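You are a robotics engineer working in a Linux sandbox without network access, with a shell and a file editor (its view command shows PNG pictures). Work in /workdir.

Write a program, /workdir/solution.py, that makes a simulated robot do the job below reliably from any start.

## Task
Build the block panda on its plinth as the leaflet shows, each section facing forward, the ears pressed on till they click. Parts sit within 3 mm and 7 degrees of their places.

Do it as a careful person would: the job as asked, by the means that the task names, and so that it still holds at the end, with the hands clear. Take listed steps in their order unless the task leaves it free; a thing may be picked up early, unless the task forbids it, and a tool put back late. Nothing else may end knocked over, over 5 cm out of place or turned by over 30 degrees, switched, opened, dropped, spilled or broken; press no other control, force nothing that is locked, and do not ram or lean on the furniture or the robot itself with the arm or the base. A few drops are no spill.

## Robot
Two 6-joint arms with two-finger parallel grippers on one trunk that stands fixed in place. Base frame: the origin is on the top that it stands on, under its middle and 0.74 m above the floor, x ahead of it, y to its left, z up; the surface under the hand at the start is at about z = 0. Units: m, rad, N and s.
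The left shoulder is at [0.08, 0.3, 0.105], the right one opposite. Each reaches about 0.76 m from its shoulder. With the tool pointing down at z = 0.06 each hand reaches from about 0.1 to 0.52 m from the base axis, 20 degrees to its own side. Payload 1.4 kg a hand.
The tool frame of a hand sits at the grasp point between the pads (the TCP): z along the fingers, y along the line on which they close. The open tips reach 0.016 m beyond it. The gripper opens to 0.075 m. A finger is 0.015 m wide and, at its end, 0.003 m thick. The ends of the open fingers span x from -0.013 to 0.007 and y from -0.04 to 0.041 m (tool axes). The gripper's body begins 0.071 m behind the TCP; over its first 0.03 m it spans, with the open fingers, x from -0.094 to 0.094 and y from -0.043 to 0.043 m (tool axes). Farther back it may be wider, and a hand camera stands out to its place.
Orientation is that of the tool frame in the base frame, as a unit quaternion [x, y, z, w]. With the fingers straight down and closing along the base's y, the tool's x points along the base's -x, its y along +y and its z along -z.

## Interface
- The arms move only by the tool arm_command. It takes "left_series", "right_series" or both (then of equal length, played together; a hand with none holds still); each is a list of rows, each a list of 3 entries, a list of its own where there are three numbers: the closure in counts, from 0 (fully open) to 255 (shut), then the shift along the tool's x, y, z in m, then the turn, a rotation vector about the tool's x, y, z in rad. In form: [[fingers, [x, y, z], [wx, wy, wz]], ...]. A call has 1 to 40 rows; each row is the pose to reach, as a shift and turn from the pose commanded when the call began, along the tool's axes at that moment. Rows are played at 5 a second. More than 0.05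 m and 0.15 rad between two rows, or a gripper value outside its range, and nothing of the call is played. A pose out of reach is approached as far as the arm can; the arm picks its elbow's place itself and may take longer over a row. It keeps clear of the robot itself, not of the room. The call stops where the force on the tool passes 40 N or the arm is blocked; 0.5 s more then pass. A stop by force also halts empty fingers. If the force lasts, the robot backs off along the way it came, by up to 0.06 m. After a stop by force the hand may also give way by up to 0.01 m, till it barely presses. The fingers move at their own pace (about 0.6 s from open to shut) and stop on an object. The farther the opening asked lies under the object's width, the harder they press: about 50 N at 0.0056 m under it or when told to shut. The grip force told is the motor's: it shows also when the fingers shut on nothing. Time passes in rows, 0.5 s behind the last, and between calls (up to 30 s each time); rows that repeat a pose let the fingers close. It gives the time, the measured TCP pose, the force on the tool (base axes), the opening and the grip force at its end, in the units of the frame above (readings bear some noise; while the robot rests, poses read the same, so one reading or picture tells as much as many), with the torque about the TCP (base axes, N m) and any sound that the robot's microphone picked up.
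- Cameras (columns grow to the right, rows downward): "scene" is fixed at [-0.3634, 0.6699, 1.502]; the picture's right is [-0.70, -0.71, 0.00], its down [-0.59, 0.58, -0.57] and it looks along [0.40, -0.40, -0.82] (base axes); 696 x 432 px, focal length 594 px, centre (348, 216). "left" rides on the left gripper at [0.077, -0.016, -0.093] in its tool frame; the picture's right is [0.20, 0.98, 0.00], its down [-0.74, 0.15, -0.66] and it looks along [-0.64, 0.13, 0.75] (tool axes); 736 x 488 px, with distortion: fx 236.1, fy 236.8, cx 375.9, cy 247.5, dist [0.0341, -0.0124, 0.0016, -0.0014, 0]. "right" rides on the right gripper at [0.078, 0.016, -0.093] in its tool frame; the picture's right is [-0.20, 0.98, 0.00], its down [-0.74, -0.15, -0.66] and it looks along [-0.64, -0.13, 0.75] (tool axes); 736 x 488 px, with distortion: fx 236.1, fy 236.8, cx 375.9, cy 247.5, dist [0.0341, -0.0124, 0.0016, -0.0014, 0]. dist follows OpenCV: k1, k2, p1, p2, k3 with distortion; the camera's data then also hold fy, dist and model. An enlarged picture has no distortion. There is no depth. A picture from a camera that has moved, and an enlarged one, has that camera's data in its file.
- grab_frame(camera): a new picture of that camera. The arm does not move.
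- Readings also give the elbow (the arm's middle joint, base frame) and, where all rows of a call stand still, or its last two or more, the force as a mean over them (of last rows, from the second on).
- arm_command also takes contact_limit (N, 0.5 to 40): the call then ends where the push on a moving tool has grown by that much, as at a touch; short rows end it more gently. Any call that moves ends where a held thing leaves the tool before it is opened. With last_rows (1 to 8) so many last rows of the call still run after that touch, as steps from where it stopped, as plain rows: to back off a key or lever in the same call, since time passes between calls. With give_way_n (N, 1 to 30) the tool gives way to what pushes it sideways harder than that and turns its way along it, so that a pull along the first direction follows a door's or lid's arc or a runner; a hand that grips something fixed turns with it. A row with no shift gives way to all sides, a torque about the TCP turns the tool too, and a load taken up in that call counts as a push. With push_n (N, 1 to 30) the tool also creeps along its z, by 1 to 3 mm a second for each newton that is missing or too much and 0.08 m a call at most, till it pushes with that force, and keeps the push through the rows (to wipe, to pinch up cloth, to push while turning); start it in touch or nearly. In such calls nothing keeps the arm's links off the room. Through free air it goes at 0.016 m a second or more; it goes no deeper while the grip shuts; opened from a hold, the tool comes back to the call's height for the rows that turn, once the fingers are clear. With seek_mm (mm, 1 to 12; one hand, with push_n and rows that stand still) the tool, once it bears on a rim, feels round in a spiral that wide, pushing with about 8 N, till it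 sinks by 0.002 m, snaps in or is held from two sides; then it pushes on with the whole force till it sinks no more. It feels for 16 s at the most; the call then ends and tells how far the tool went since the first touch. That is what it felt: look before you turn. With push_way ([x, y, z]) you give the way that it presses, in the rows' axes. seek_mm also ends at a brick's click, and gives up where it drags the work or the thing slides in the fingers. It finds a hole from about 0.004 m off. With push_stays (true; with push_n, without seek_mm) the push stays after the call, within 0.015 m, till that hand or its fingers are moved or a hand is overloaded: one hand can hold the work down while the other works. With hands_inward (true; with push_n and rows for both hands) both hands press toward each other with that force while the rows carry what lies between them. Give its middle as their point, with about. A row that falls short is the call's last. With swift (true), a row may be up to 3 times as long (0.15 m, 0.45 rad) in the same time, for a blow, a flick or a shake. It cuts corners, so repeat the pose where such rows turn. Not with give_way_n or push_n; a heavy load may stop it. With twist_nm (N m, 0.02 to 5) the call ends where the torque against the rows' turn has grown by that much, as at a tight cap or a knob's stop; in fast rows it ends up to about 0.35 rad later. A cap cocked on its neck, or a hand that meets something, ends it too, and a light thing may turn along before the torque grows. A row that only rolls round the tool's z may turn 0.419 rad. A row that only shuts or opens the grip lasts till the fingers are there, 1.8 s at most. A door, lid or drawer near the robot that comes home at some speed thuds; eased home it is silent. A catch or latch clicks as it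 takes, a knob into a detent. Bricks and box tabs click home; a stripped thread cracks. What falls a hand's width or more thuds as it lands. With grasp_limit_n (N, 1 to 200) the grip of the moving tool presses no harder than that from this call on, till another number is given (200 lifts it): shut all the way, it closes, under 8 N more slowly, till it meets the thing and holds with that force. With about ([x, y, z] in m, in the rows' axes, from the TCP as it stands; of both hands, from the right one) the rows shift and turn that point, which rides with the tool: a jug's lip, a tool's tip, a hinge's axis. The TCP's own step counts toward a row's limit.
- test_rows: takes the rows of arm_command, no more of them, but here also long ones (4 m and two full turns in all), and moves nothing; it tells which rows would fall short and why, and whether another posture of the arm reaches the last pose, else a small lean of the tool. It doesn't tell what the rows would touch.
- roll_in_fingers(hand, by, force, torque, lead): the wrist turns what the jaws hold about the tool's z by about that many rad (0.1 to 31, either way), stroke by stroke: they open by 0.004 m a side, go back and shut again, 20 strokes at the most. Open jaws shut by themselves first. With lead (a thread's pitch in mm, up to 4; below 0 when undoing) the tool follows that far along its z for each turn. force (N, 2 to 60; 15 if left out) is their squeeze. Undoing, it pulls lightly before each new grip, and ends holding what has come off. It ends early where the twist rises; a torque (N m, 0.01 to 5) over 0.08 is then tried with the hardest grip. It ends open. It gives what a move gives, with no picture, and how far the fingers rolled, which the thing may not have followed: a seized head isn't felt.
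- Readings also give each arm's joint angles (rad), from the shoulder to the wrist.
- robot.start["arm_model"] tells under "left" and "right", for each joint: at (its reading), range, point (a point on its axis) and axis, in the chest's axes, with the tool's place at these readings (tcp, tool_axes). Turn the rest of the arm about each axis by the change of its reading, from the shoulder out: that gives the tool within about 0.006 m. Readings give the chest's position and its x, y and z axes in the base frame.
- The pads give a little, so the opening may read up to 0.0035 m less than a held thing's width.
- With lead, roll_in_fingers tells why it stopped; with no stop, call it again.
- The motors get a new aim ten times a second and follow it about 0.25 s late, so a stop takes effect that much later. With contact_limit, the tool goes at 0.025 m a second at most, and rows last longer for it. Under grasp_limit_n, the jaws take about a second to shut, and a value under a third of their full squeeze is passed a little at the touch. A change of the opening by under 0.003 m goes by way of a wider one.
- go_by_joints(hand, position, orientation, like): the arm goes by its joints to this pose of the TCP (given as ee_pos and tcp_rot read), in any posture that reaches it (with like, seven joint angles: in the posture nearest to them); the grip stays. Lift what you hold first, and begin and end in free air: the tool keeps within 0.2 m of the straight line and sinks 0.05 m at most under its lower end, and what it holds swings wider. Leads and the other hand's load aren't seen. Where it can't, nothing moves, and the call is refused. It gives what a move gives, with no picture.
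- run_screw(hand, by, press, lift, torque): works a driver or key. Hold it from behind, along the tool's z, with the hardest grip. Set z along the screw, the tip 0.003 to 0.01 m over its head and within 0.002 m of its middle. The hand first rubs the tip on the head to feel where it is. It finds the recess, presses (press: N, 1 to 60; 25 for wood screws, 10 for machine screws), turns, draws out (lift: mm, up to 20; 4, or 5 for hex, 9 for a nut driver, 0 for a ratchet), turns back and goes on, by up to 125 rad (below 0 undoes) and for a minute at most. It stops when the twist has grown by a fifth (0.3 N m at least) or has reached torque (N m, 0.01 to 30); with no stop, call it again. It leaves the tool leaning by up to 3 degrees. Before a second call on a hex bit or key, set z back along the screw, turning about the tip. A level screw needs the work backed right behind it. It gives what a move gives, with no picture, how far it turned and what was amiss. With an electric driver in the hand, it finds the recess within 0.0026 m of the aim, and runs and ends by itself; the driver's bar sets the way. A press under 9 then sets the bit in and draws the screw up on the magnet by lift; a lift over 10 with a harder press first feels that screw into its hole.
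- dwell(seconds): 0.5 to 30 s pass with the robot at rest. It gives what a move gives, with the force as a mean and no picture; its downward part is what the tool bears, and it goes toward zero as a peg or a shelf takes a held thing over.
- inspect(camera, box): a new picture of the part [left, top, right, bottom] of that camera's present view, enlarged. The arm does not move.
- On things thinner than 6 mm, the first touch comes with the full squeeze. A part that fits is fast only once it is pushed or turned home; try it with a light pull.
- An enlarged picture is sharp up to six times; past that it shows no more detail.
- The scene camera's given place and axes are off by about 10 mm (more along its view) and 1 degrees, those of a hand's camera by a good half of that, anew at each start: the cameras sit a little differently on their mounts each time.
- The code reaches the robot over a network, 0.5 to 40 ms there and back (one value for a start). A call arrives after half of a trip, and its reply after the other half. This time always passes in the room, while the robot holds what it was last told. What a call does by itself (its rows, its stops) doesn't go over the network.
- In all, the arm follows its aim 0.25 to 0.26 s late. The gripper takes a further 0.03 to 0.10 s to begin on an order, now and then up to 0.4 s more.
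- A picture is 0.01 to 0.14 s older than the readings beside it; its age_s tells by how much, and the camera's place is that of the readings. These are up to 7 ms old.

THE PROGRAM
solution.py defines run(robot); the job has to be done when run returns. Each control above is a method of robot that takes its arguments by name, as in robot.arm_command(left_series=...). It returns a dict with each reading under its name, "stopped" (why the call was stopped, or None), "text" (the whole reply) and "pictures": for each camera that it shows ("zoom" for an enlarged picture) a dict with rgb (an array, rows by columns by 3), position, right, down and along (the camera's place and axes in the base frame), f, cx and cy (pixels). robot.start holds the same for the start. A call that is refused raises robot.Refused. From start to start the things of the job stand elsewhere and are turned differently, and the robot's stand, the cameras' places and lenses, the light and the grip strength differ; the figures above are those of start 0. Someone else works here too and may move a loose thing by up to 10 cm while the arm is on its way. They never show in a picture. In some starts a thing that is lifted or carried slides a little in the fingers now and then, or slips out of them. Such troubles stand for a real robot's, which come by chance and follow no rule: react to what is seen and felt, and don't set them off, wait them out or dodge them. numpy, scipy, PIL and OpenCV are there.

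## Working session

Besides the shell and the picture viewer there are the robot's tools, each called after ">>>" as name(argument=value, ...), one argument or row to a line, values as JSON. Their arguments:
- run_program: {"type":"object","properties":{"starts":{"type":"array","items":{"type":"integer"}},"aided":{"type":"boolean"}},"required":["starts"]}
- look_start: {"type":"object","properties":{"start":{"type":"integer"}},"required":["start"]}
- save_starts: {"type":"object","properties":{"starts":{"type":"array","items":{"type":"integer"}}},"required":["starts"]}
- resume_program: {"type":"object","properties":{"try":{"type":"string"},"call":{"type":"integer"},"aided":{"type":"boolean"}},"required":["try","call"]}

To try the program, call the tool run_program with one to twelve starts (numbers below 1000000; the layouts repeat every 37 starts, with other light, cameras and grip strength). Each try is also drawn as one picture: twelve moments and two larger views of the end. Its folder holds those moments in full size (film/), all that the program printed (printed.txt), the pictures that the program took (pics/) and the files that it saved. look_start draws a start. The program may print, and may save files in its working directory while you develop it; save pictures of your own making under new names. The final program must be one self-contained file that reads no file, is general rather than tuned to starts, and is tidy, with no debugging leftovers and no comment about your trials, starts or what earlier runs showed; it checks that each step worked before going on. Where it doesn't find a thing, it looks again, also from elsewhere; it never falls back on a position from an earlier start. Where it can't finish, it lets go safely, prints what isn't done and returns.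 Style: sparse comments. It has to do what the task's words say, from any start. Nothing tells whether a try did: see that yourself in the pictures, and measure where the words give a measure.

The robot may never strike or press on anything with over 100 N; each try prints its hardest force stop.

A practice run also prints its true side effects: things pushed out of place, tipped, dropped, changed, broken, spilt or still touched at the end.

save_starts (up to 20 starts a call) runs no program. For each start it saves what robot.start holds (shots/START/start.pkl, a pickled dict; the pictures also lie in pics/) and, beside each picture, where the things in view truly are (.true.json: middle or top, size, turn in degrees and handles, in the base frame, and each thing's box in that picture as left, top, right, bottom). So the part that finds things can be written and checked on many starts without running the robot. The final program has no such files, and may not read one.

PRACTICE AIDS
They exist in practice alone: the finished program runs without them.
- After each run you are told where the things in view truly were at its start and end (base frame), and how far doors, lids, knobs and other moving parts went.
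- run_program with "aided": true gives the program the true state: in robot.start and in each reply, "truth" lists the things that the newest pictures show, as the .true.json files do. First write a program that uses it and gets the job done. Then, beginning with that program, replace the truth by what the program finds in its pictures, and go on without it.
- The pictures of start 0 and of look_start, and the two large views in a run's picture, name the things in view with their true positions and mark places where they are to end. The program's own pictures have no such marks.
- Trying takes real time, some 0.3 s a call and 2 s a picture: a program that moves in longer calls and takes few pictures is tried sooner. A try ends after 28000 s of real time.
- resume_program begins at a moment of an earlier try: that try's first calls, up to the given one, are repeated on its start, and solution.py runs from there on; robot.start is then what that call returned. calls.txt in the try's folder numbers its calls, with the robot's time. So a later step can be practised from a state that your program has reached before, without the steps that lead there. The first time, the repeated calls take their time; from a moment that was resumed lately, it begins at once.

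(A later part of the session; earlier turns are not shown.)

```bash
cd /workdir; cat src/h_sight.py
```

```text
# ---------------------------------------------------------------- finding things

KIT = collections.Counter(s.kind for s in STEPS)
KINDS_OF = {WHITE: ('hip', 'belly', 'snout', 'eyes', 'head'), BLACK: ('arm', 'leg', 'foot', 'shoulder', 'ear'),
            RED: ('scarf',), BROWN: ('plinth',)}
TIPPED = [turn(0, np.pi / 2), turn(0, -np.pi / 2), turn(1, np.pi / 2), turn(1, -np.pi / 2), turn(0, np.pi)]
LEANING = [turn(axis, angle * DEG) for axis in (0, 1) for angle in (-18, 18)]
PIXEL = .35 * MM
SURE = 900
CELLS = GRID[2::4, 2::4].reshape(-1, 3)
Guess = collections.namedtuple('Guess', 'score kind rigid match')


def around(point, radius):
    return point + radius * AROUND


def slid(view, gain, shape, pose, reach):
    """The score and pose of the part where it fits best, moved level by so much at most."""
    middle = apply(pose, shape.middle)
    pixels = reach * view.K[0, 0] / norm(middle - view.pose[:3, 3])
    score, uv = slide(view, gain, [(shape, pose)], int(pixels) + 1)
    return score, frame(view.on_level(view.project(middle) + uv, middle[2]) - middle) @ pose


def alike(a, b):
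    """Whether two guesses mean the same."""
    D = inv(a.rigid.pose) @ b.rigid.pose
    ways = [D, D @ HALF_TURN] if a.kind in SYMMETRIC else [D]
    return a.kind == b.kind and any(norm(rotvec(W)) < 25 * DEG for W in ways)


def guesses(view, point, reach, kinds, ways, level, others, belief):
    """What lies at that point and how, the likeliest first."""
    small = view.scaled(.25)
    gain, trials = gains(small, others), []
    for kind, way in itertools.product(kinds, ways):
        shape = SHAPES[kind]
        rest = shift(z=level) @ lying(shape, way)
        spot = view.on_level(view.project(point), apply(rest, shape.middle)[2]) * [1, 1, 0]
        yaws = np.arange(0, 180 if kind in SYMMETRIC else 360, 12) * DEG
        ring = [slid(small, gain, shape, frame(spot) @ turn(2, yaw) @ rest, reach) for yaw in yaws]
        trials += [(score, kind, pose) for k, (score, pose) in enumerate(ring)
                   if score > 0 and score >= max(ring[(k + n) % len(ring)][0] for n in (-2, -1, 1, 2))]
    trials.sort(key=lambda t: -t[0])
    out = []
    for score, kind, pose in trials[:10]:
        if score > .8 * trials[0][0]:
            rigid = Rigid(pose, [(SHAPES[kind], HERE)], belief)
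            align(view, [rigid], others, COARSE + MIDDLE)
            m = match(view.scaled(.5), rigid.placed(), others)
            out.append(Guess(m.gain - m.misfit, kind, rigid, m))
    return sorted(out, key=lambda g: -g.score)


def outline_fit(frames, poses, inside, outside, evidence):
    """The pose at which the evidence is high at the points inside and low at those outside."""
    points, signs = np.r_[inside, outside], np.r_[np.ones(len(inside)) / len(inside), -np.ones(len(outside)) / len(outside)]
    score = 0
    for view in frames:
        field = cv2.copyMakeBorder(evidence(classify(view.rgb)) * view.valid, 1, 1, 1, 1, cv2.BORDER_CONSTANT)
        u, v = np.moveaxis(np.clip(view.project(apply(poses, points)) + 1.5, 0, np.add(view.size, 1)).astype(int), -1, 0)
        score = score + field[v, u] @ signs
    return poses[np.argmax(score)]


def viewpoints(arm, targets, rng):
    """Postures in which the camera looks down on one of the targets, with the hand well above the table."""
    n = 6000
    targets = rng.choice(targets, n)
    rays = rng.uniform([-.7, -.62, 1], [.7, -.45, 1], (n, 3))
    spots = apply(arm.mount, rays * (rng.uniform(.2, .36, n) / norm(rays))[:, None])
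    M = np.tile(HERE, (n, 1, 1))
    angles = rng.uniform([-np.pi, -.75, -.5], [np.pi, .45, .5], (n, 3))
    M[:, :3, :3] = Rotation.from_euler('ZYX', angles).as_matrix() @ DOWN[:3, :3]
    M[:, :3, 3] = targets - (M[:, :3, :3] @ spots[..., None])[..., 0]
    Q = joints_for(arm.hand, M)
    return Q[(arm.slack(Q) > 10 * DEG) & (M[:, 2, 3] > HEADROOM + 5 * MM) & (M[:, 0, 3] > -.03)][:300]


class Sight:
    """Looks around with the hand cameras and keeps the room up to date."""

    def __init__(self, room, arms, planner):
        self.room, self.arms, self.planner = room, arms, planner
        self.sightings, self.frames, self.puzzles, self.learning = [], [], [], True
        self.wanted, self.breadth = np.ones(len(CELLS)), .56

    def in_zone(self, points):
        """Whether the points lie over the part of the table that is searched."""
        x, y = np.moveaxis(points[..., :2] - ([.345, .05] if self.room.mat is None else self.room.mat[:2, 3]), -1, 0)
        return (points[..., 0] > -.075) & (x < MAT_TO_WALL - .025) & (abs(y) < self.breadth)

    def travel(self, arm, goal, load=None, without=()):
        """Takes the arm there; unless it is going to its rest, the other arm does so first."""
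        if goal is not PARKED and abs(arm.other.q - PARKED).max() > .2:
            self.travel(arm.other, PARKED)
        for _ in range(3):
            points = self.planner.route(arm, goal, max(arm.gap, arm.opening()), load, without)
            if points is None:
                raise Trouble(f'the {arm.hand} arm finds no free way')
            if arm.play(arm.eased(points)) not in (None, OUT_OF_REACH):
                break
            if apart(arm.tool(), arm.tool(goal)) < 18 * MM:
                return
        raise Trouble(f'the {arm.hand} arm was stopped on its way')

    def quality(self, arm, Q, points):
        """How well each of the points shows from each of these postures; and the directions to the camera."""
        cameras = np.array([arm.tool(q) @ arm.mount for q in Q], np.float32)
        back = cameras[:, None, :3, 3] - np.float32(points)
        X = -back @ cameras[:, :3, :3]
        distance = norm(X)
        x, y = (X[..., k] / np.maximum(X[..., 2], 1e-3) for k in (0, 1))
        inside = (abs(x) < 1.1) & (y > -.92) & (y < -.26)
        back /= distance[..., None]
        return inside * np.clip((.45 - distance) / .15, 0, 1) * np.clip((back[..., 2] - .5) / .15, 0, 1), back

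    def visit(self, targets, worth, arms=None, points=()):
        """Goes to the viewpoint of most worth that is free and has these points in open view; tells which arm went."""
        options = []
        for arm in arms or self.arms:
            Q = viewpoints(arm, targets, self.planner.rng)
            if len(Q):
                way = norm(Q - arm.q)
                value = worth(arm, Q) * (way > .5) / (1 + .05 * way + .25 * (abs(arm.other.q - PARKED).max() > .2))
                options += [(v, arm, q) for v, q in zip(value, Q) if v > 0]
        S = self.room.obstacles()

        def free(arm, q):
            eye = (arm.tool(q) @ arm.mount)[:3, 3]
            lines = [balls(p + np.outer(np.linspace(.2, 1, 20), eye - p), 0) for p in points]
            return (self.in_zone(arm.tool(q)[:3, 3]) and arm.clear(q, WIDEST, np.r_[S, arm.other.outline(PARKED)]) > .025
                    and all(clearance(B, S) > .004 for B in lines))

        ranked = (option[1:] for option in sorted(options, key=lambda o: -o[0]) if free(*option[1:]))
        for arm, q in itertools.islice(ranked, 3):
            with contextlib.suppress(Trouble):
                arm.open_to(WIDEST)
                self.travel(arm, q)
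                return arm
        return None

    def look_at(self, points, facing=None, arms=None, open_view=True):
        """Brings a camera to where it sees all these points, if need be from before or behind along that axis."""
        def worth(arm, Q):
            quality, back = self.quality(arm, Q, points)
            square = 1 if facing is None else np.minimum(abs(back[:, 0] @ facing), .65) ** 2
            return quality.min(1) * square * self.planner.rng.uniform(.8, 1, len(Q))
        return self.visit(points[:1], worth, arms, points[:open_view])

    def picture(self, arm, points=None):
        """A picture with all but the open table masked."""
        view = arm.hide_hand(arm.shoot(points))
        S = STAND[1:] + arm.other.outline() + arm.outline()[:2]
        if self.room.leaflet is not None:
            S += leaflet_solids(self.room.leaflet)
        view.valid *= ~view.cover(widened(S, 2 * MM)) & self.in_zone(view.on_level(view.pixels(), 0))
        return view

    def neighbours(self, view, without=()):
        """The known bodies that may show in the view."""
        def shows(t):
            distance = norm(t.middle() - view.pose[:3, 3])
            reach = 1.5 * (t.shape.radius + PEG_HEIGHT) * view.K[0, 0] / distance
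            return (abs(view.project(t.middle()) - np.divide(view.size, 2)) < np.divide(view.size, 2) + reach).all()
        return [t.body() for t in self.room.things if t not in without and shows(t)]

    def level_of(self, thing):
        """How high an upright thing's base should be, and the doubt about that in mm."""
        if self.room.mat is None or thing is self.room.plinth:
            return MAT_SIZE[2] - thing.shape.lo[2], 3 if self.room.mat is None else .7
        levels = [self.room.level(p) for p in apply(thing.pose, corners(thing.shape.lo - .008, thing.shape.hi + .008))]
        return np.mean(levels) - thing.shape.lo[2], .7 if np.ptp(levels) == 0 else 6

    def learn(self, arm, thing, rigid, camera):
        thing.pose = rigid.pose
        if self.learning:
            self.sightings.append(sighting(arm, thing, rigid, camera))

    def settle(self, view=None, arm=None):
        if self.learning:
            self.sightings = [s for s in self.sightings if s.thing in self.room.things]
            calibrate(self.arms, self.sightings, self.level_of)
        if view:
            view.pose = arm.camera()

    def blobs(self, view):
        """Patches of the parts' colours that nothing known explains: point, radius, colour, and whether they show whole."""
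        p = classify(smooth(view.rgb, .7))
        ground = view.on_level(view.pixels(), .015)
        size = norm(ground - view.pose[:3, 3]) / view.K[0, 0]
        d = Drawing(view, self.neighbours(view), False)
        drawn = ~np.isin(d.colour[d.group], (OTHER,) if self.learning else (OTHER, BROWN))[d.face]
        free = (view.valid > .9) & (cv2.distanceTransform(np.uint8(~drawn), cv2.DIST_L2, 3) * size > 4 * MM) & (size < 2.2 * MM)
        inside = cv2.distanceTransform(np.uint8(np.pad(view.valid > .9, 1)), cv2.DIST_L2, 3)[1:-1, 1:-1] * size
        out = []
        for colour in KINDS_OF:
            evidence = p[..., colour] + p[..., GREY] / 2 * (colour <= BLACK)
            depth = cv2.distanceTransform(np.uint8((smooth(evidence, 1.5) > .5) & free), cv2.DIST_L2, 3) * size
            count, label = cv2.connectedComponents(np.uint8(depth > 3.5 * MM))
            for k in (label == n for n in range(1, count)):
                if depth[k].max() > 7 * MM:
                    points = ground[k]
                    centre = points[np.argmin(norm(points - points.mean(0)) - depth[k])]
                    out.append((centre, norm(points - centre).max() + 4 * MM, colour, (inside[k] > 8 * MM).mean() > .9, k.sum()))
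        return [b[:4] for b in sorted(out, key=lambda b: -b[4])]

    def identify(self, arm, point, radius, kinds, without=(), belief=spread([15, 15, 5], [2, 2, 15])):
        """Enlarges the spot and tells what lies there, with its lead over the next best guess."""
        radius = min(radius, max(SHAPES[k].radius for k in kinds)) + .03
        view = self.picture(arm, around(point, radius)).facing(point, radius, PIXEL * max(1, radius / .1))
        others, level = self.neighbours(view, without), self.room.level(point)
        found = guesses(view, point, radius / 2, kinds, [HERE], level, others, belief)
        for ways, enough in [(TIPPED, 1 if 'foot' in kinds else .36), (LEANING, .27)] * ('plinth' not in kinds):
            if not found or found[0].match.edges < enough:
                found += guesses(view, point, radius / 2, kinds, ways, level, others, spread([15, 15, 6], [10, 10, 15]))
                found.sort(key=lambda g: -g.score)
        if not found or found[0].match.colour < .8:
            return None, 0
        align(view, [found[0].rigid], others, FINE)
        return found[0], min([found[0].score - g.score for g in found if not alike(g, found[0])], default=np.inf)

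    def find_plinth(self, arm, view):
        """Finds the plinth with little trust in the arm's own geometry."""
        patch = next((b for b in self.blobs(view) if b[2] == BROWN and b[1] > .07), None)
        best, lead = self.identify(arm, patch[0], 1, ['plinth'], belief=spread(30, [6, 6, 15])) if patch else (None, 0)
        if not best or best.match.seen < .5 or lead < 500 or best.rigid.pose[2, 2] < .9:
            return False
        self.learn(arm, self.room.plinth, best.rigid, arm.camera())
        calibrate(self.arms, self.sightings, self.level_of)
        return True

    def get_bearings(self):
        """Finds the cameras' mounts, the plinth, the arms' zero offsets, the mat and the leaflet."""
        room = self.room
        room.plinth = Thing('plinth', shift(.35, .05, .025))
        room.plinth.step = 0
        for arm in self.arms:
            tips, found = [], 0
            for n in range(12):
                spot = room.plinth.middle() + self.planner.rng.uniform(-.03, .03, 3) * [1, 6, 0] * (n > 3 and not found)
                if found >= 3 or not self.look_at(np.r_[[spot], spot + AROUND * [.06, .06, 0]], arms=[arm]):
                    continue
                if len(tips) < 3:
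                    tips.append(arm.shoot(apply(arm.tool(), corners((-.03, -.055, -.03), (.02, .055, .03)))))
                    if len(tips) == 3:
                        arm.find_mount(tips)
                view = self.overview(arm)
                arm.gains = arm.gains * colour_cast(view)
                found += self.find_plinth(arm, view)
            if not found:
                raise Trouble('the plinth is not to be seen')
        room.things.append(room.plinth)
        self.find_furniture()

    def overview(self, arm):
        view = self.picture(arm)
        if self.learning:
            self.frames.append((arm, arm.reading, view))
        return view

    def find_furniture(self):
        """Fits the mat and the leaflet to the pictures taken so far."""
        for arm, reading, view in self.frames:
            view.pose = arm.camera(reading)
        views = [view.scaled(.5) for *_, view in self.frames]
        edge = skin([*-MAT_SIZE[:2] / 2, 0], [*MAT_SIZE[:2] / 2, .02], .02)
        out = np.sign(edge) * np.isclose(abs(edge), MAT_SIZE / 2) * [1, 1, 0]
        edge, out = edge[out.any(1)] * [1, 1, 0] + [0, 0, MAT_SIZE[2]], out[out.any(1)]
        mat = self.room.plinth.middle() * [1, 1, 0]
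        for reach, band in ((.12, .03), (.02, .008)):
            poses = np.array([frame(mat + [x, y, 0]) for x in spaced(-reach, reach, reach / 8) for y in spaced(-reach, reach, reach / 8)])
            self.room.mat = outline_fit(views, poses, np.concatenate([edge - out * band * k for k in (.2, .6, 1)]),
                                        np.concatenate([edge + out * band * k for k in (.2, .6, 1)]),
                                        lambda p: p[..., MAT] - p[..., WOOD] - p[..., BROWN])
            mat = self.room.mat[:3, 3]
        w = LEAFLET_WIDTH / 2
        face = [[0, s * y, z] for s in (1, -1) for y in spaced(w - .055, w + .055, .01) for z in (.02, .05, .08)]
        face = apply(turn(1, LEAFLET_LEAN), face + [[0, y, z] for y in spaced(.01 - w, w - .01, .02) for z in (.008, .02)])
        floor = [[x, y, 0] for y in spaced(-w, w, .02) for x in (-.008, -.02)]
        poses = np.array([frame(mat + [x, y, 0]) for x in spaced(.165, .24, .005) for y in spaced(-.15, .15, .005)])
        self.room.leaflet = outline_fit(views, poses, face[abs(face[:, 1]) < w], np.r_[face[abs(face[:, 1]) > w], floor],
                                        lambda p: .5 - p[..., MAT] - p[..., WOOD])

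    def note_floor(self, arm, view):
        """Marks where the ground shows bare, and what need not be looked at again."""
        p = classify(smooth(view.rgb, .7))
        drawn = Drawing(view, self.neighbours(view), False).face > 0
        bare = (p[..., MAT] + p[..., WOOD] > .5) * view.valid
        points = GRID.reshape(-1, 3) + [0, 0, MAT_SIZE[2] / 2]
        near = norm(points - view.pose[:3, 3]) < .4
        u, v = np.clip(view.project(points) + 1.5, 0, np.add(view.size, 1)).astype(int).T
        self.room.floor += (np.pad(bare, 1)[v, u] * near).reshape(self.room.floor.shape)
        seen = np.pad(bare + drawn * .3, 1)[v, u].reshape(self.room.floor.shape)[2::4, 2::4].ravel() * near.reshape(self.room.floor.shape)[2::4, 2::4].ravel()
        self.wanted *= (1 - .9 * seen.clip(0, 1)) * (1 - .4 * self.quality(arm, [arm.q], CELLS)[0][0])

    def recheck(self, arm, view):
        """Fits the loose things that should show in a whole picture, and forgets those that are gone."""
        for thing in list(self.room.things if self.learning else self.room.loose()):
            u, v = view.project(thing.middle()).astype(int)
            distance = norm(thing.middle() - view.pose[:3, 3])
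            if not (0 <= u < view.size[0] and 0 <= v < view.size[1] and view.valid[v, u] and distance < .36):
                continue
            steep = view.pose[2, 3] - thing.middle()[2] > .45 * distance
            near = view.facing(thing.middle(), thing.shape.radius + .02, max(2 * PIXEL, thing.shape.radius / 100))
            others = self.neighbours(near, [thing])
            if match(near.scaled(.5), [thing.body()], others).seen < .85:
                continue
            rigid = Rigid(thing.pose, [(thing.shape, HERE)], spread([5, 5, 3], [2, 2, 4]))
            align(near, [rigid], others, [(.5, 2, False, True, 1), (.5, 1.5, True, False, 2), (1, 1.5, True, False, 2), (1, 1, True, False, 2)])
            m = match(near.scaled(.5), rigid.placed(), others)
            if m.colour > .8 and m.edges > .2 and steep:
                if self.learning or apart(rigid.pose, thing.pose) > 6 * MM:
                    self.learn(arm, thing, rigid, view.pose)
            elif m.colour < (.8 if steep else .4) and m.edges < .2 and thing.step is None:
                self.forget(thing)

    def forget(self, thing):
        self.room.things.remove(thing)
        self.suspect(thing.middle())

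    def suspect(self, point):
        """Has the search begin around there."""
        self.room.floor[norm(GRID - point * [1, 1, 0]) < .05] = 0
        self.wanted += 10 * np.exp(-(norm(CELLS - point * [1, 1, 0]) / .12) ** 2)
        self.puzzles = [p for p in self.puzzles if norm((p - point)[:2]) > .15]

    def missing(self):
        return KIT - collections.Counter(t.kind for t in self.room.things + self.room.held)

    def admit(self, arm, guess, lead):
        """Enters a part into the room, in the stead of any that was thought to lie there."""
        thing = Thing(guess.kind, guess.rigid.pose)
        thing.lead = lead
        self.room.things = [t for t in self.room.things if t.step is not None or not thing.overlaps(t)] + [thing]
        self.learn(arm, thing, guess.rigid, arm.camera())
        return thing

    def scan(self, arm):
        """Takes in what the camera shows from where it is."""
        view = self.overview(arm)
        self.recheck(arm, view)
        self.settle(view, arm)
        self.note_floor(arm, view)
        tried = []
        for _ in range(12):
            patch = next((b for b in self.blobs(view) if b[2] != BROWN and all(norm(b[0] - p) > .02 for p in tried)), None)
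            if patch is None:
                break
            point, radius, colour, whole = patch
            tried.append(point)
            failures = sum(norm(p - point) < .04 for p in self.puzzles)
            kinds = [k for k in KINDS_OF[colour] if KIT[k] > sum(t.kind == k for t in self.room.built().values())]
            if not kinds or failures > 2 and not set(kinds) & set(self.missing()):
                continue
            best, lead = self.identify(arm, point, radius, kinds) if whole else (None, 0)
            if best and best.match.seen > .8 and best.match.edges > .25:
                self.admit(arm, best, lead)
                self.settle(view, arm)
            else:
                hopeless = whole and (not best or best.match.edges < .1)
                self.wanted += (norm(CELLS - point * [1, 1, 0]) < .03) * (.5 if hopeless else 3) / (1 + failures) ** 3
                self.puzzles.append(point)

    def second_look(self, thing):
        """Looks at a doubtful part from its front or back."""
        thing.looks += 1
        arm = self.look_at(np.r_[[thing.middle()], around(thing.middle(), thing.shape.radius * .7)], thing.pose[:3, 1])
        if arm:
            colour = next(c for c in KINDS_OF if thing.kind in KINDS_OF[c])
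            best, lead = self.identify(arm, thing.middle(), thing.shape.radius, KINDS_OF[colour], [thing])
            if not best or best.match.edges < .12:
                self.forget(thing)
            elif best.match.seen > .8 and best.match.edges > .25:
                same = alike(best, Guess(0, thing.kind, thing, None))
                if same or lead > thing.lead / 2:
                    self.room.things.remove(thing)
                    self.admit(arm, best, lead + thing.lead * same).looks = thing.looks
            self.scan(arm)

    def search(self, enough, views=40):
        """Looks around till that holds and no part is in doubt; tells whether it holds."""
        for n in range(views):
            count = collections.Counter(t.kind for t in self.room.things)
            doubtful = [t for t in self.room.loose() if t.looks < 3 and (t.lead < SURE or count[t.kind] > KIT[t.kind])]
            if doubtful and (enough() or sum(count.values()) >= len(STEPS)):
                self.second_look(min(doubtful, key=lambda t: (t.looks, t.lead)))
            elif enough():
                return True
            else:
                if n % 20 == 19:
                    self.breadth = min(self.breadth + .1, .76)
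                    self.wanted += self.likelihood()
                self.explore(self.wanted)
        return enough()

    def find_fallen(self, kind, point):
        """Looks whether a part that fell from there lies on what is built, and has the search begin below."""
        self.suspect(point)
        tops = [apply(t.pose, UP * (t.shape.hi[2] + .012)) for n, t in self.room.built().items() if n]
        for top in sorted(tops, key=lambda top: norm(top - point)):
            if kind in self.missing() and norm((top - point)[:2]) < .08 and self.room.level(top + UP) < top[2]:
                arm = self.look_at(np.r_[[top], around(top, .03)])
                best, lead = self.identify(arm, top, 1, [kind]) if arm else (None, 0)
                if best and best.match.seen > .8 and best.match.edges > .25:
                    self.admit(arm, best, lead)

    def likelihood(self):
        """How likely a part is in each cell of the table."""
        away = abs(CELLS - self.room.mat[:3, 3] + [.045, 0, 0])
        behind = (abs(apply(inv(self.room.leaflet), CELLS)[:, :2] - [.2, 0]) < [.2, LEAFLET_WIDTH / 2]).all(1)
        return np.exp(-(away[:, 0] / .36) ** 4 - (away[:, 1] / self.breadth) ** 6) * ~behind + 1e-4

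    def explore(self, wanted, arms=None):
        """Takes the view that shows the most of what is wanted."""
        wanted = wanted * self.in_zone(CELLS)
        targets = self.planner.rng.choice(CELLS, 500, p=wanted / wanted.sum())
        arm = self.visit(targets, lambda arm, Q: self.quality(arm, Q, targets)[0].mean(1), arms)
        if arm:
            self.scan(arm)

    def survey(self):
        self.get_bearings()
        self.wanted = self.likelihood()
        for arm in np.repeat(self.arms[::-1], 3):
            self.explore(self.wanted * (1.1 + SIDE[arm.hand] * np.tanh(CELLS[:, 1] / .1)), [arm])
        self.search(lambda: not self.missing())
        self.find_furniture()
        self.settle()
        self.learning, self.frames = False, []

    def fit_stack(self, view, n, belief, others, starts):
        """Fits the plinth with all that is built on it, given a belief about the place of step n."""
        built, pivot, back = self.room.built().values(), self.room.place(n), inv(STEPS[n].place)
        stack = Rigid(pivot, [(t.shape, back @ STEPS[t.step].place) for t in built], belief)
        m = refit(view, stack, others + self.neighbours(view, built), starts, .18)
        way = offset(pivot, stack.pose)
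        if m.edges < .07 or way @ belief @ way > 64:
            raise Lost('the plinth is not where it was')
        self.room.move_stack(stack.pose @ back)
        return m

    def find_stack(self):
        """Looks at the plinth from some way off, and searches for it if it has been moved."""
        plinth = self.room.plinth
        for n in range(6):
            spot = plinth.middle() + self.planner.rng.uniform(-.08, .08, 3) * [1, 1, 0] * (n > 1)
            arm = self.look_at(np.r_[[spot], spot + AROUND * [.06, .06, 0]], open_view=False)
            if not arm:
                continue
            view = self.picture(arm)
            small, old = view.scaled(.5), plinth.pose
            gain = gains(small)
            moved_to = max((slid(small, gain, plinth.shape, old @ turn(2, a), .12) for a in np.arange(-40, 41, 4) * DEG),
                           key=lambda s: s[0])[1]
            for pose in (old, moved_to):
                self.room.move_stack(pose)
                try:
                    if self.fit_stack(view, 0, spread([8, 8, 3], [1, 1, 4]), [], level_starts(8 * MM)).edges > .18:
                        return self.scan(arm)
                except Lost:
                    pass
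            self.room.move_stack(old)
        raise Trouble('the plinth is not to be seen')
```

```bash
cd /workdir; cat src/e_room.py src/g_arm.py
```

```text
# ---------------------------------------------------------------- keeping clear

def balls(points, radius):
    points = np.reshape(points, (-1, 3))
    return np.c_[points, np.full(len(points), radius)]


def moved(M, B):
    P = apply(M, B[:, :3])
    return np.concatenate([P, np.broadcast_to(B[:, 3:], P.shape[:-1] + (1,))], -1)


def finger_balls():
    out = []
    for z in np.array([16, 11, 5, -1, -7, -13, -21, -30, -39, -48, -56, -70]) * MM:
        a, b, t = [np.interp(-z, -FINGER[:, 0], column) for column in FINGER.T[1:]]
        step = 7 * MM + (16 * MM - z) / 10
        out += [balls([[x, t, z] for x in spaced(a, b, step)], (16 * MM - z) / 40),
                balls([[x, 0, z] for x in spaced(a, b, 2.5 * step)], 0)]
    return np.concatenate(out)


FINGER_BALLS = finger_balls()
BODY_BALLS = np.r_[balls([[x, y, -.082] for x in spaced(-.084, -.004, .02) for y in spaced(-.04, .04, .02)], .018),
                   balls(spaced([-.044, 0, -.115], [-.044, 0, -.175], .02), .038), balls([-.08, 0, -.115], .028)]
CAMERA_BALLS = np.r_[balls([.085, -.017, -.102], .02), balls(spaced([-.01, 0, -.117], [.07, -.015, -.107], .012), .01)]
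LINK_BALLS = {1: balls(spaced([0, 0, 0], [0, 0, UPPER_ARM], .04), .045),
              2: np.r_[balls(spaced([.04, 0, .05], [FOREARM[0], 0, FOREARM[1]], .035), .045), balls([0, 0, 0], .055)],
              3: balls([[0, 0, -.035], [0, 0, -WRIST], [.06, 0, -WRIST]], .045)}


def hand_balls(hand, gap):
    finger = FINGER_BALLS + [0, gap / 2, 0, 0]
    return np.r_[finger, finger * [1, -1, 1, 1], BODY_BALLS, CAMERA_BALLS * [1, SIDE[hand], 1, 1]]


@functools.lru_cache(None)
def part_balls(shape):
    return balls(np.r_[skin(shape.lo, shape.hi, .012), shape.pegs + [0, 0, PEG_HEIGHT]], 1 * MM)


def solid(pose, lo, hi, rounding=0.):
    """A rounded box as one row: axes, middle, half size, rounding."""
    lo, hi = np.array(lo, float), np.array(hi, float)
    return np.r_[pose[:3, :3].ravel(), apply(pose, (lo + hi) / 2), (hi - lo) / 2, rounding]


def solids(shape, pose):
    return [solid(pose, lo, hi, RIB * (k < len(shape.boxes)) / 2) for k, (lo, hi) in enumerate(shape.hull)]


def box_distance(P, S):
    """From each of the points to each of the solids."""
    R = S[:, :9].reshape(-1, 3, 3)
    d = abs(P @ R - S[:, None, 9:12] @ R) - S[:, None, 12:15]
    return np.sqrt((np.maximum(d, 0) ** 2).sum(2)) + np.minimum(d.max(2), 0) - S[:, 15:]


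def clearance(B, S, enough=.03):
    """How far a set of balls, or each of an array of such sets, is from the solids."""
    flat = B.reshape(-1, 4)
    out = np.full(len(flat), enough)
    lo, hi = flat[:, :3].min(0), flat[:, :3].max(0)
    reach = flat[:, 3].max() + enough
    half = (abs(S[:, :9]).reshape(-1, 3, 3) @ S[:, 12:15, None])[..., 0] + S[:, 15:] + reach
    near = ((S[:, 9:12] + half > lo) & (S[:, 9:12] - half < hi)).all(1)
    if len(flat) < 1000:
        if near.any():
            out = np.minimum(out, box_distance(flat[:, :3], S[near]).min(0) - flat[:, 3])
    else:
        x, y, z, r = np.ascontiguousarray(flat.T)
        for s, h in zip(S[near], half[near] - reach + enough):
            k = np.flatnonzero((z - r < s[11] + h[2]) & (abs(x - s[9]) - r < h[0]) & (abs(y - s[10]) - r < h[1]))
            out[k] = np.minimum(out[k], box_distance(flat[k, :3], s[None])[0] - r[k])
    return out.reshape(B.shape[:-1]).min(-1)


HERE = np.eye(4)
STAND = [solid(HERE, (-2, -2, -1), (2, 2, 0)),
         solid(HERE, (-.012, -.012, -.1), (.012, .012, .06), .038), solid(HERE, (-.1, 0, .1), (0, 0, .7), .025),
         *[solid(shift(.06, y), *box) for y in (.3, -.3) for box in
           [((-.037, -.101, 0), (.037, .101, .012)), ((0, 0, .012), (0, 0, .1), .058)]]]
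MAT_SIZE = np.array([.308, .778, .009])
RIM_WIDTH, RIM_HEIGHT, MAT_TO_WALL = 6 * MM, 13 * MM, .41
LEAFLET_WIDTH, LEAFLET_LENGTH, LEAFLET_LEAN = .42, .3, 25 * DEG
GRID_STEP = 5 * MM
GRID = np.stack(np.meshgrid(spaced(-.1, .75, GRID_STEP), spaced(-.8, .85, GRID_STEP), 0, indexing='ij'), -1)[:, :, 0]


def mat_solids(pose):
    w, d = MAT_SIZE[:2] / 2
    rims = [solid(pose @ turn(2, k * np.pi / 2), (a, -b - RIM_WIDTH, 0), (a + RIM_WIDTH, b + RIM_WIDTH, RIM_HEIGHT))
            for k, (a, b) in enumerate([(w, d), (d, w)] * 2)]
    return rims + [solid(pose, (-w, -d, 0), (w, d, MAT_SIZE[2])), solid(pose, (MAT_TO_WALL, -2, 0), (1, 2, 2))]


def leaflet_solids(pose, extra=0.):
    """The leaflet's frame lies at the middle of its foot, with x to its back."""
    w = LEAFLET_WIDTH / 2 + extra
    return [solid(pose @ turn(1, LEAFLET_LEAN), (0, -w, 0), (.01, w, LEAFLET_LENGTH), 3 * MM),
            solid(pose, (0, -w, 0), (.19, w, .006)), solid(pose, (.08, -w, 0), (.19, w, .17))]


class Thing:
    def __init__(self, kind, pose):
        self.kind, self.shape, self.pose = kind, SHAPES[kind], pose
        self.step, self.lead, self.looks = None, 0, 0

    def middle(self):
        return apply(self.pose, self.shape.middle)

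    def body(self):
        return self.shape, self.pose

    def upright(self):
        return self.pose[2, 2] > .8

    def overlaps(self, other):
        inner = skin(self.shape.lo + 5 * MM, self.shape.hi - 5 * MM, .008)
        inner = inner[box_distance(inner, np.array(solids(self.shape, HERE))).min(0) < -4 * MM]
        return clearance(balls(apply(self.pose, inner), 0), np.array(solids(*other.body()))) < -2 * MM


def lying(shape, way):
    """The pose of a part turned that way, resting on the ground with its middle over the origin."""
    M = way @ frame(-shape.middle)
    return shift(z=-apply(M, shape.corners)[:, 2].min()) @ M


def settled(shape, pose):
    """The pose into which a part falls that is let go with an edge on the ground."""
    P = apply(pose, shape.corners)
    return about(P[P[:, 2].argmin()], swing(nearest_axis(pose, UP), UP)) @ pose


def widened(S, margin):
    return np.array(S) + np.eye(16)[15] * margin


class Room:
    """What is known to stand on the table."""

    def __init__(self):
        self.things, self.held = [], []
        self.plinth = self.mat = self.leaflet = None
        self.floor = np.zeros(GRID.shape[:2])

    def obstacles(self, without=(), extra=()):
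        out = STAND + list(extra)
        if self.mat is not None:
            out += mat_solids(self.mat)
        out += leaflet_solids(shift(.46), .6) if self.leaflet is None else leaflet_solids(self.leaflet)
        return np.array(out + [s for t in self.things if t not in without for s in solids(t.shape, t.pose)])

    def level(self, point):
        """The height of the surface under the point."""
        on_mat = self.mat is not None and (abs(apply(inv(self.mat), point))[:2] < MAT_SIZE[:2] / 2).all()
        tops = [apply(t.pose, hi)[2] for t in self.built().values() if t.pose[2, 3] < point[2] + .015
                for lo, hi in t.shape.boxes if (abs(apply(inv(t.pose), point) - (lo + hi) / 2) < (hi - lo) / 2)[:2].all()]
        return max([MAT_SIZE[2] * on_mat] + tops)

    def built(self):
        return {t.step: t for t in self.things if t.step is not None}

    def loose(self, kind=None):
        return [t for t in self.things if t.step is None and kind in (None, t.kind)]

    def place(self, n):
        return self.plinth.pose @ STEPS[n].place

    def move_stack(self, pose):
        self.plinth.pose = pose
        for n, thing in self.built().items():
            thing.pose = self.place(n)

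    def seen_free(self, point):
        """Whether the ground has been seen around there."""
        i, j = np.round((point[:2] - GRID[0, 0, :2]) / GRID_STEP).astype(int)
        return (self.floor[i - 8:i + 9, j - 8:j + 9] > 0).mean() > .8


PARKED = np.array([-.85, -.15, 1.65, .75, np.pi / 2, 0])


class Chain:
    """An arm's geometry. Its joint angles are the true ones: the readings plus the zero offsets."""

    def __init__(self, hand):
        self.hand, self.offsets = hand, np.zeros(6)
        self.q = PARKED
        self.gap, self.other = WIDEST, None

    def tool(self, q=None):
        return links(self.hand, self.q if q is None else q)[-1]

    def slack(self, q):
        """How far the joints are from their limits, and the elbow from being straight."""
        r = q - self.offsets
        return np.nan_to_num(np.minimum(np.minimum(r - JOINT_LOW, JOINT_HIGH - r).min(-1), (q[..., 2] - .4) / 2), nan=-9)

    def reserve(self, q):
        """How much further the wrist may bend; the command has to lead the soft joint by some degrees."""
        return JOINT_HIGH[3] - 3 * DEG - np.nan_to_num(q[..., 3]) + self.offsets[3]

    def solve(self, M, pivot=None):
        """Joints for the pose, leaning outward about the pivot as far as the wrist's limit asks; and that lean."""
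        pivot, total = M[:3, 3] if pivot is None else pivot, 0
        for _ in range(12):
            q = joints_for(self.hand, M)
            over = -self.reserve(q)
            if over < 2e-3:
                break
            pan = -SIDE[self.hand] * q[0]
            M = about(pivot, np.array([np.sin(pan), -np.cos(pan), 0]) * over * .7) @ M
            total += over * .7
        return (q if self.slack(q) > 0 else None), total

    def body(self, q, gap, load=None):
        L = links(self.hand, q)
        hand = hand_balls(self.hand, gap)
        return moved(L[-1], hand if load is None else np.r_[hand, load]), [moved(L[k], b) for k, b in LINK_BALLS.items()]

    def outline(self, q=None):
        """The whole arm as a few solids."""
        L = links(self.hand, self.q if q is None else q)
        return [solid(L[1], (0, 0, 0), (0, 0, UPPER_ARM), .05), solid(L[2], (0, 0, .02), (FOREARM[0], 0, FOREARM[1]), .045),
                solid(L[3], (0, 0, -WRIST), (.06, 0, 0), .045), solid(L[6], (-.08, -.04, -.18), (.085, .04, 0), .025)]

    def surroundings(self, room, without=()):
        """The obstacles, with the other arm at its rest."""
        return room.obstacles(without, widened(self.other.outline(PARKED), .025))

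    def clear(self, q, gap, S, load=None):
        hand, (upper, *rest) = self.body(q, gap, load)
        own = solid(links(self.hand, q)[1], (0, 0, 0), (0, 0, UPPER_ARM), .048)
        return min(clearance(hand, np.r_[S, [own]]), clearance(np.concatenate([upper[4:], *rest]), S))
# ---------------------------------------------------------------- driving an arm

OUT_OF_REACH = 'out of reach'


class Trouble(Exception):
    """A step has not worked as it should."""


class Moved(Trouble):
    """Loose parts are not where the plan took them to be."""


class Lost(Trouble):
    """The plinth is not where it was."""


class Arm(Chain):
    def __init__(self, robot, hand):
        super().__init__(hand)
        self.robot, self.counts, self.gains, self.clicked = robot, 0, np.ones(3), False
        self.take_in(robot.start)
        picture = robot.start['pictures'][hand]
        view = self.view_of(picture, HERE)
        self.K, self.size, self.gains = view.K, np.array(view.size), colour_cast(view)
        axes = Rotation.from_matrix(np.c_[picture['right'], picture['down'], picture['along']]).as_matrix()
        self.mount = self.fitted_mount = inv(self.tool()) @ frame(picture['position'], axes)

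    def call(self, control, **arguments):
        try:
            reply = getattr(self.robot, control)(**arguments)
        except self.robot.Refused as refusal:
            raise Trouble(f'the robot refused a call ({refusal})') from refusal
        self.clicked |= any(sound in str(reply.get('heard')) for sound in ('snap', 'click'))
        return reply

    def take_in(self, reply):
        self.reply = reply
        self.reading = np.delete(reply[self.hand + '_joint angles'], 2)
        self.q, self.gap = self.reading + self.offsets, reply[self.hand + '_finger_gap']

    def camera(self, reading=None):
        return self.tool((self.reading if reading is None else reading) + self.offsets) @ self.mount

    def rows(self, path):
        back = inv(self.tool(self.reading))
        steps = [back @ self.tool(q - self.offsets) for q in path]
        return [[self.counts, M[:3, 3].tolist(), rotvec(M).tolist()] for M in steps]

    def may_reach(self, q):
        """Whether the robot, which keeps clear of its own body, lets the arm take that posture."""
        if self.clear(q, WIDEST, np.array(STAND[1:])) > .025:
            return True
        above = np.array([q[0], -.2, 1.8, .9, np.pi / 2, q[5]])
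        rows = self.rows([*np.linspace(self.q, above, 6)[1:], *np.linspace(above, q, 7)[1:]])
        text = self.call('test_rows', **{self.hand + '_series': rows})['text']
        return 'no clear posture' not in text or 'other arm' in text

    def play(self, path, **options):
        """Plays one row for each set of joint angles; tells why it was stopped, if it was."""
        while len(path):
            rows = list(itertools.takewhile(lambda row: norm(row[2]) < 2.8, self.rows(path[:40])))
            self.take_in(self.call('arm_command', **{self.hand + '_series': rows}, **options))
            if self.reply['stopped'] or OUT_OF_REACH in self.reply['text']:
                return self.reply['stopped'] or OUT_OF_REACH
            path = path[len(rows):]
            if len(path):
                path = self.eased(path[:1])[:-1] + path
        return None

    def eased(self, points):
        """Rows along straight lines of the joints, easing in and out of each."""
        path = [self.q]
        for q in points:
            start = path[-1]
            poses = [self.tool(p) for p in np.linspace(start, q, 9)]
            pace = max(max(norm(d[:3]) / .045, norm(d[3:]) / .135) for d in map(offset, poses, poses[1:]))
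            n = int(8 * pace) + 3
            speed = np.minimum(np.minimum(np.arange(1, n + 1), np.arange(n, 0, -1)), 2)
            path += [start + (q - start) * share for share in np.cumsum(speed) / speed.sum()]
        return path[1:]

    def line(self, M, pivot=None, step=12 * MM, **options):
        """Goes straight to a near pose, as far as it can be reached."""
        start = self.tool()
        d = offset(start, M)
        n = int(max(norm(d[:3]) / step, norm(d[3:]) / .06)) + 1
        path = [self.solve(nudge(start, d * k / n), pivot)[0] for k in range(1, n + 1)]
        path = list(itertools.takewhile(lambda q: q is not None, path))
        if not path or norm(d[:3]) > .15:
            return OUT_OF_REACH
        return self.play(path + path[-1:], **options)

    def open_to(self, gap):
        self.counts = int(np.clip(round(255 * (1 - gap / WIDEST)), 0, 255))

    def opening(self):
        return WIDEST * (1 - self.counts / 255)

    def set_fingers(self, gap):
        self.open_to(gap)
        self.play([self.q] * 3)

    def view_of(self, picture, pose):
        K = np.array([[picture['f'], 0, picture['cx']], [0, picture.get('fy', picture['f']), picture['cy']], [0, 0, 1]])
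        rgb = np.clip(picture['rgb'] * np.float32(self.gains), 0, 255)
        view = View(rgb.astype(np.float32), K, pose)
        if np.any(picture.get('dist', 0)):
            view.rgb, view.valid = (cv2.undistort(a, K, np.array(picture['dist'])) for a in (view.rgb, view.valid))
        return view

    def shoot(self, points=None):
        """A whole picture, or one enlarged around these points."""
        if points is None:
            return self.view_of(self.call('grab_frame', camera=self.hand)['pictures'][self.hand], self.camera())
        X = apply(inv(self.camera()), points) @ self.K.T
        uv = np.clip(X[:, :2] / np.maximum(X[:, 2:], .01), 0, self.size)
        return self.enlarge((uv.min(0) + uv.max(0)) / 2, np.clip((np.ptp(uv, axis=0) / self.size).max(), 1 / 6, .9))

    def enlarge(self, middle, share):
        size = self.size * share
        corner = np.clip(middle - size / 2, 0, self.size - size)
        reply = self.call('inspect', camera=self.hand, box=[int(v) for v in (*corner, *corner + size)])
        return self.view_of(reply['pictures']['zoom'], self.camera())

    def hide_hand(self, view, bodies=()):
        """Masks what the hand hides."""
        tool = view.pose @ inv(self.mount)
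        d = Drawing(view, [(s, tool @ M) for s, M in fingers(self.gap)] + list(bodies), False)
        hidden = np.isin(d.body, (0, 1))[d.face] | view.cover([solid(tool, (-.094, -.052, -.1), (.008, .052, -.062))])
        view.valid = view.valid * ~grown(hidden, view.K[0, 0] * .014)
        return view

    def find_mount(self, views):
        """Where the camera truly sits, from the open fingers in pictures with different backgrounds."""
        view = View(np.max([v.rgb for v in views], 0), views[0].K, self.mount)
        tips = np.array([0, 0, .016])
        small = view.scaled(.25)
        dark = np.float32(np.clip(4.45 - colour_features(small.rgb)[..., 0], -.4, .4))[..., None] * np.ones(6, np.float32)
        way = unit(tips - self.mount[:3, 3])
        trials = []
        for depth in (-.012, -.006, 0, .006, .012):
            score, uv = slide(small, dark, [(s, frame(way * depth) @ M) for s, M in fingers(self.gap)], 22)
            ray = unit(small.rays(small.project(tips) + uv))
            trials.append((score, self.mount[:3, 3] + ray * (norm(tips - self.mount[:3, 3]) + depth)))
        hand = Rigid(frame(max(trials, key=lambda t: t[0])[1]), [(s, frame(-tips) @ M) for s, M in fingers(self.gap)],
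                     spread(6, .4))
        view.valid[int(view.project([.006, 0, -.028])[1]):] = 0
        align(view, [hand], [], [(k, blur, False, False, 1) for k, blur in
                                 ((.25, 2), (.25, 2), (.25, 1.5), (.5, 2), (.5, 1.5), (1, 1.5), (1, 1))])
        self.mount = self.fitted_mount = frame(tips) @ inv(hand.pose) @ self.mount


Sighting = collections.namedtuple('Sighting', 'arm reading thing relative weight')
JOINT_AXES = [(2, -1), (1, 0), (1, 0), (1, 0), (0, 1), (2, 1)]


def cross_matrix(v):
    return np.cross(np.eye(3), v)


def sighting(arm, thing, rigid, camera):
    """A thing's pose as seen from the camera, weighted by the fit and by how loosely the arm holds its pose."""
    lever = np.block([[np.eye(3), -cross_matrix(rigid.pose[:3, 3] - camera[:3, 3])], [np.zeros((3, 3)), np.eye(3)]])
    variance = 4 * np.linalg.inv(rigid.seen + spread(30, 10)) + lever @ np.linalg.inv(spread(1.5, .3)) @ lever.T
    return Sighting(arm, arm.reading, thing, inv(camera) @ rigid.pose, np.linalg.inv(variance))


def calibrate(arms, sightings, level_of):
    """Finds the joints' zero offsets and the things' poses that agree best with all sightings."""
    things = list(dict.fromkeys(s.thing for s in sightings))
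    n = 12 * len(arms)
    for _ in range(5):
        H, g = np.zeros((n + 6 * len(things),) * 2), np.zeros(n + 6 * len(things))

        def add(columns, J, weight, error, robust=True):
            if robust:
                weight = weight / (1 + error @ weight @ error / 20)
            H[np.ix_(columns, columns)] += J.T @ weight @ J
            g[columns] -= J.T @ weight @ error

        for k, arm in enumerate(arms):
            add(12 * k + np.arange(6), np.eye(6), np.eye(6) / (2.5 * DEG) ** 2, arm.offsets, False)
            add(12 * k + np.arange(6, 12), np.eye(6), spread(.15, .5), offset(HERE, arm.mount @ inv(arm.fitted_mount)), False)
        for k, thing in enumerate(things):
            level, doubt = level_of(thing)
            error = [0, 0, thing.pose[2, 3] - level, *np.cross([0, 0, 1], thing.pose[:3, 2])]
            add(n + 6 * k + np.arange(6), np.eye(6), spread([1e4, 1e4, doubt], [.5, .5, 1e4]) * thing.upright(), np.array(error))
        for s in sightings:
            L = links(s.arm.hand, s.reading + s.arm.offsets)
            seen = L[-1] @ s.arm.mount @ s.relative
            axes = [M[:3, a] * (sign * SIDE[s.arm.hand] or 1) for M, (a, sign) in zip(L, JOINT_AXES)] + list(L[-1][:3, :3].T)
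            turns = [np.r_[np.cross(a, seen[:3, 3] - M[:3, 3]), a] for a, M in zip(axes, L + [L[-1]] * 2)]
            J = np.c_[np.array(turns[:6]).T, np.r_[L[-1][:3, :3], np.zeros((3, 3))], np.array(turns[6:]).T, -np.eye(6)]
            add(np.r_[12 * arms.index(s.arm) + np.arange(12), n + 6 * things.index(s.thing) + np.arange(6)],
                J, s.weight, offset(s.thing.pose, seen))
        step = np.linalg.solve(H, g)
        for arm, d in zip(arms, step[:n].reshape(-1, 12)):
            arm.offsets = arm.offsets + d[:6]
            arm.mount, arm.q = nudge(HERE, d[6:]) @ arm.mount, arm.reading + arm.offsets
        for thing, d in zip(things, step[n:].reshape(-1, 6)):
            thing.pose = nudge(thing.pose, d)
```

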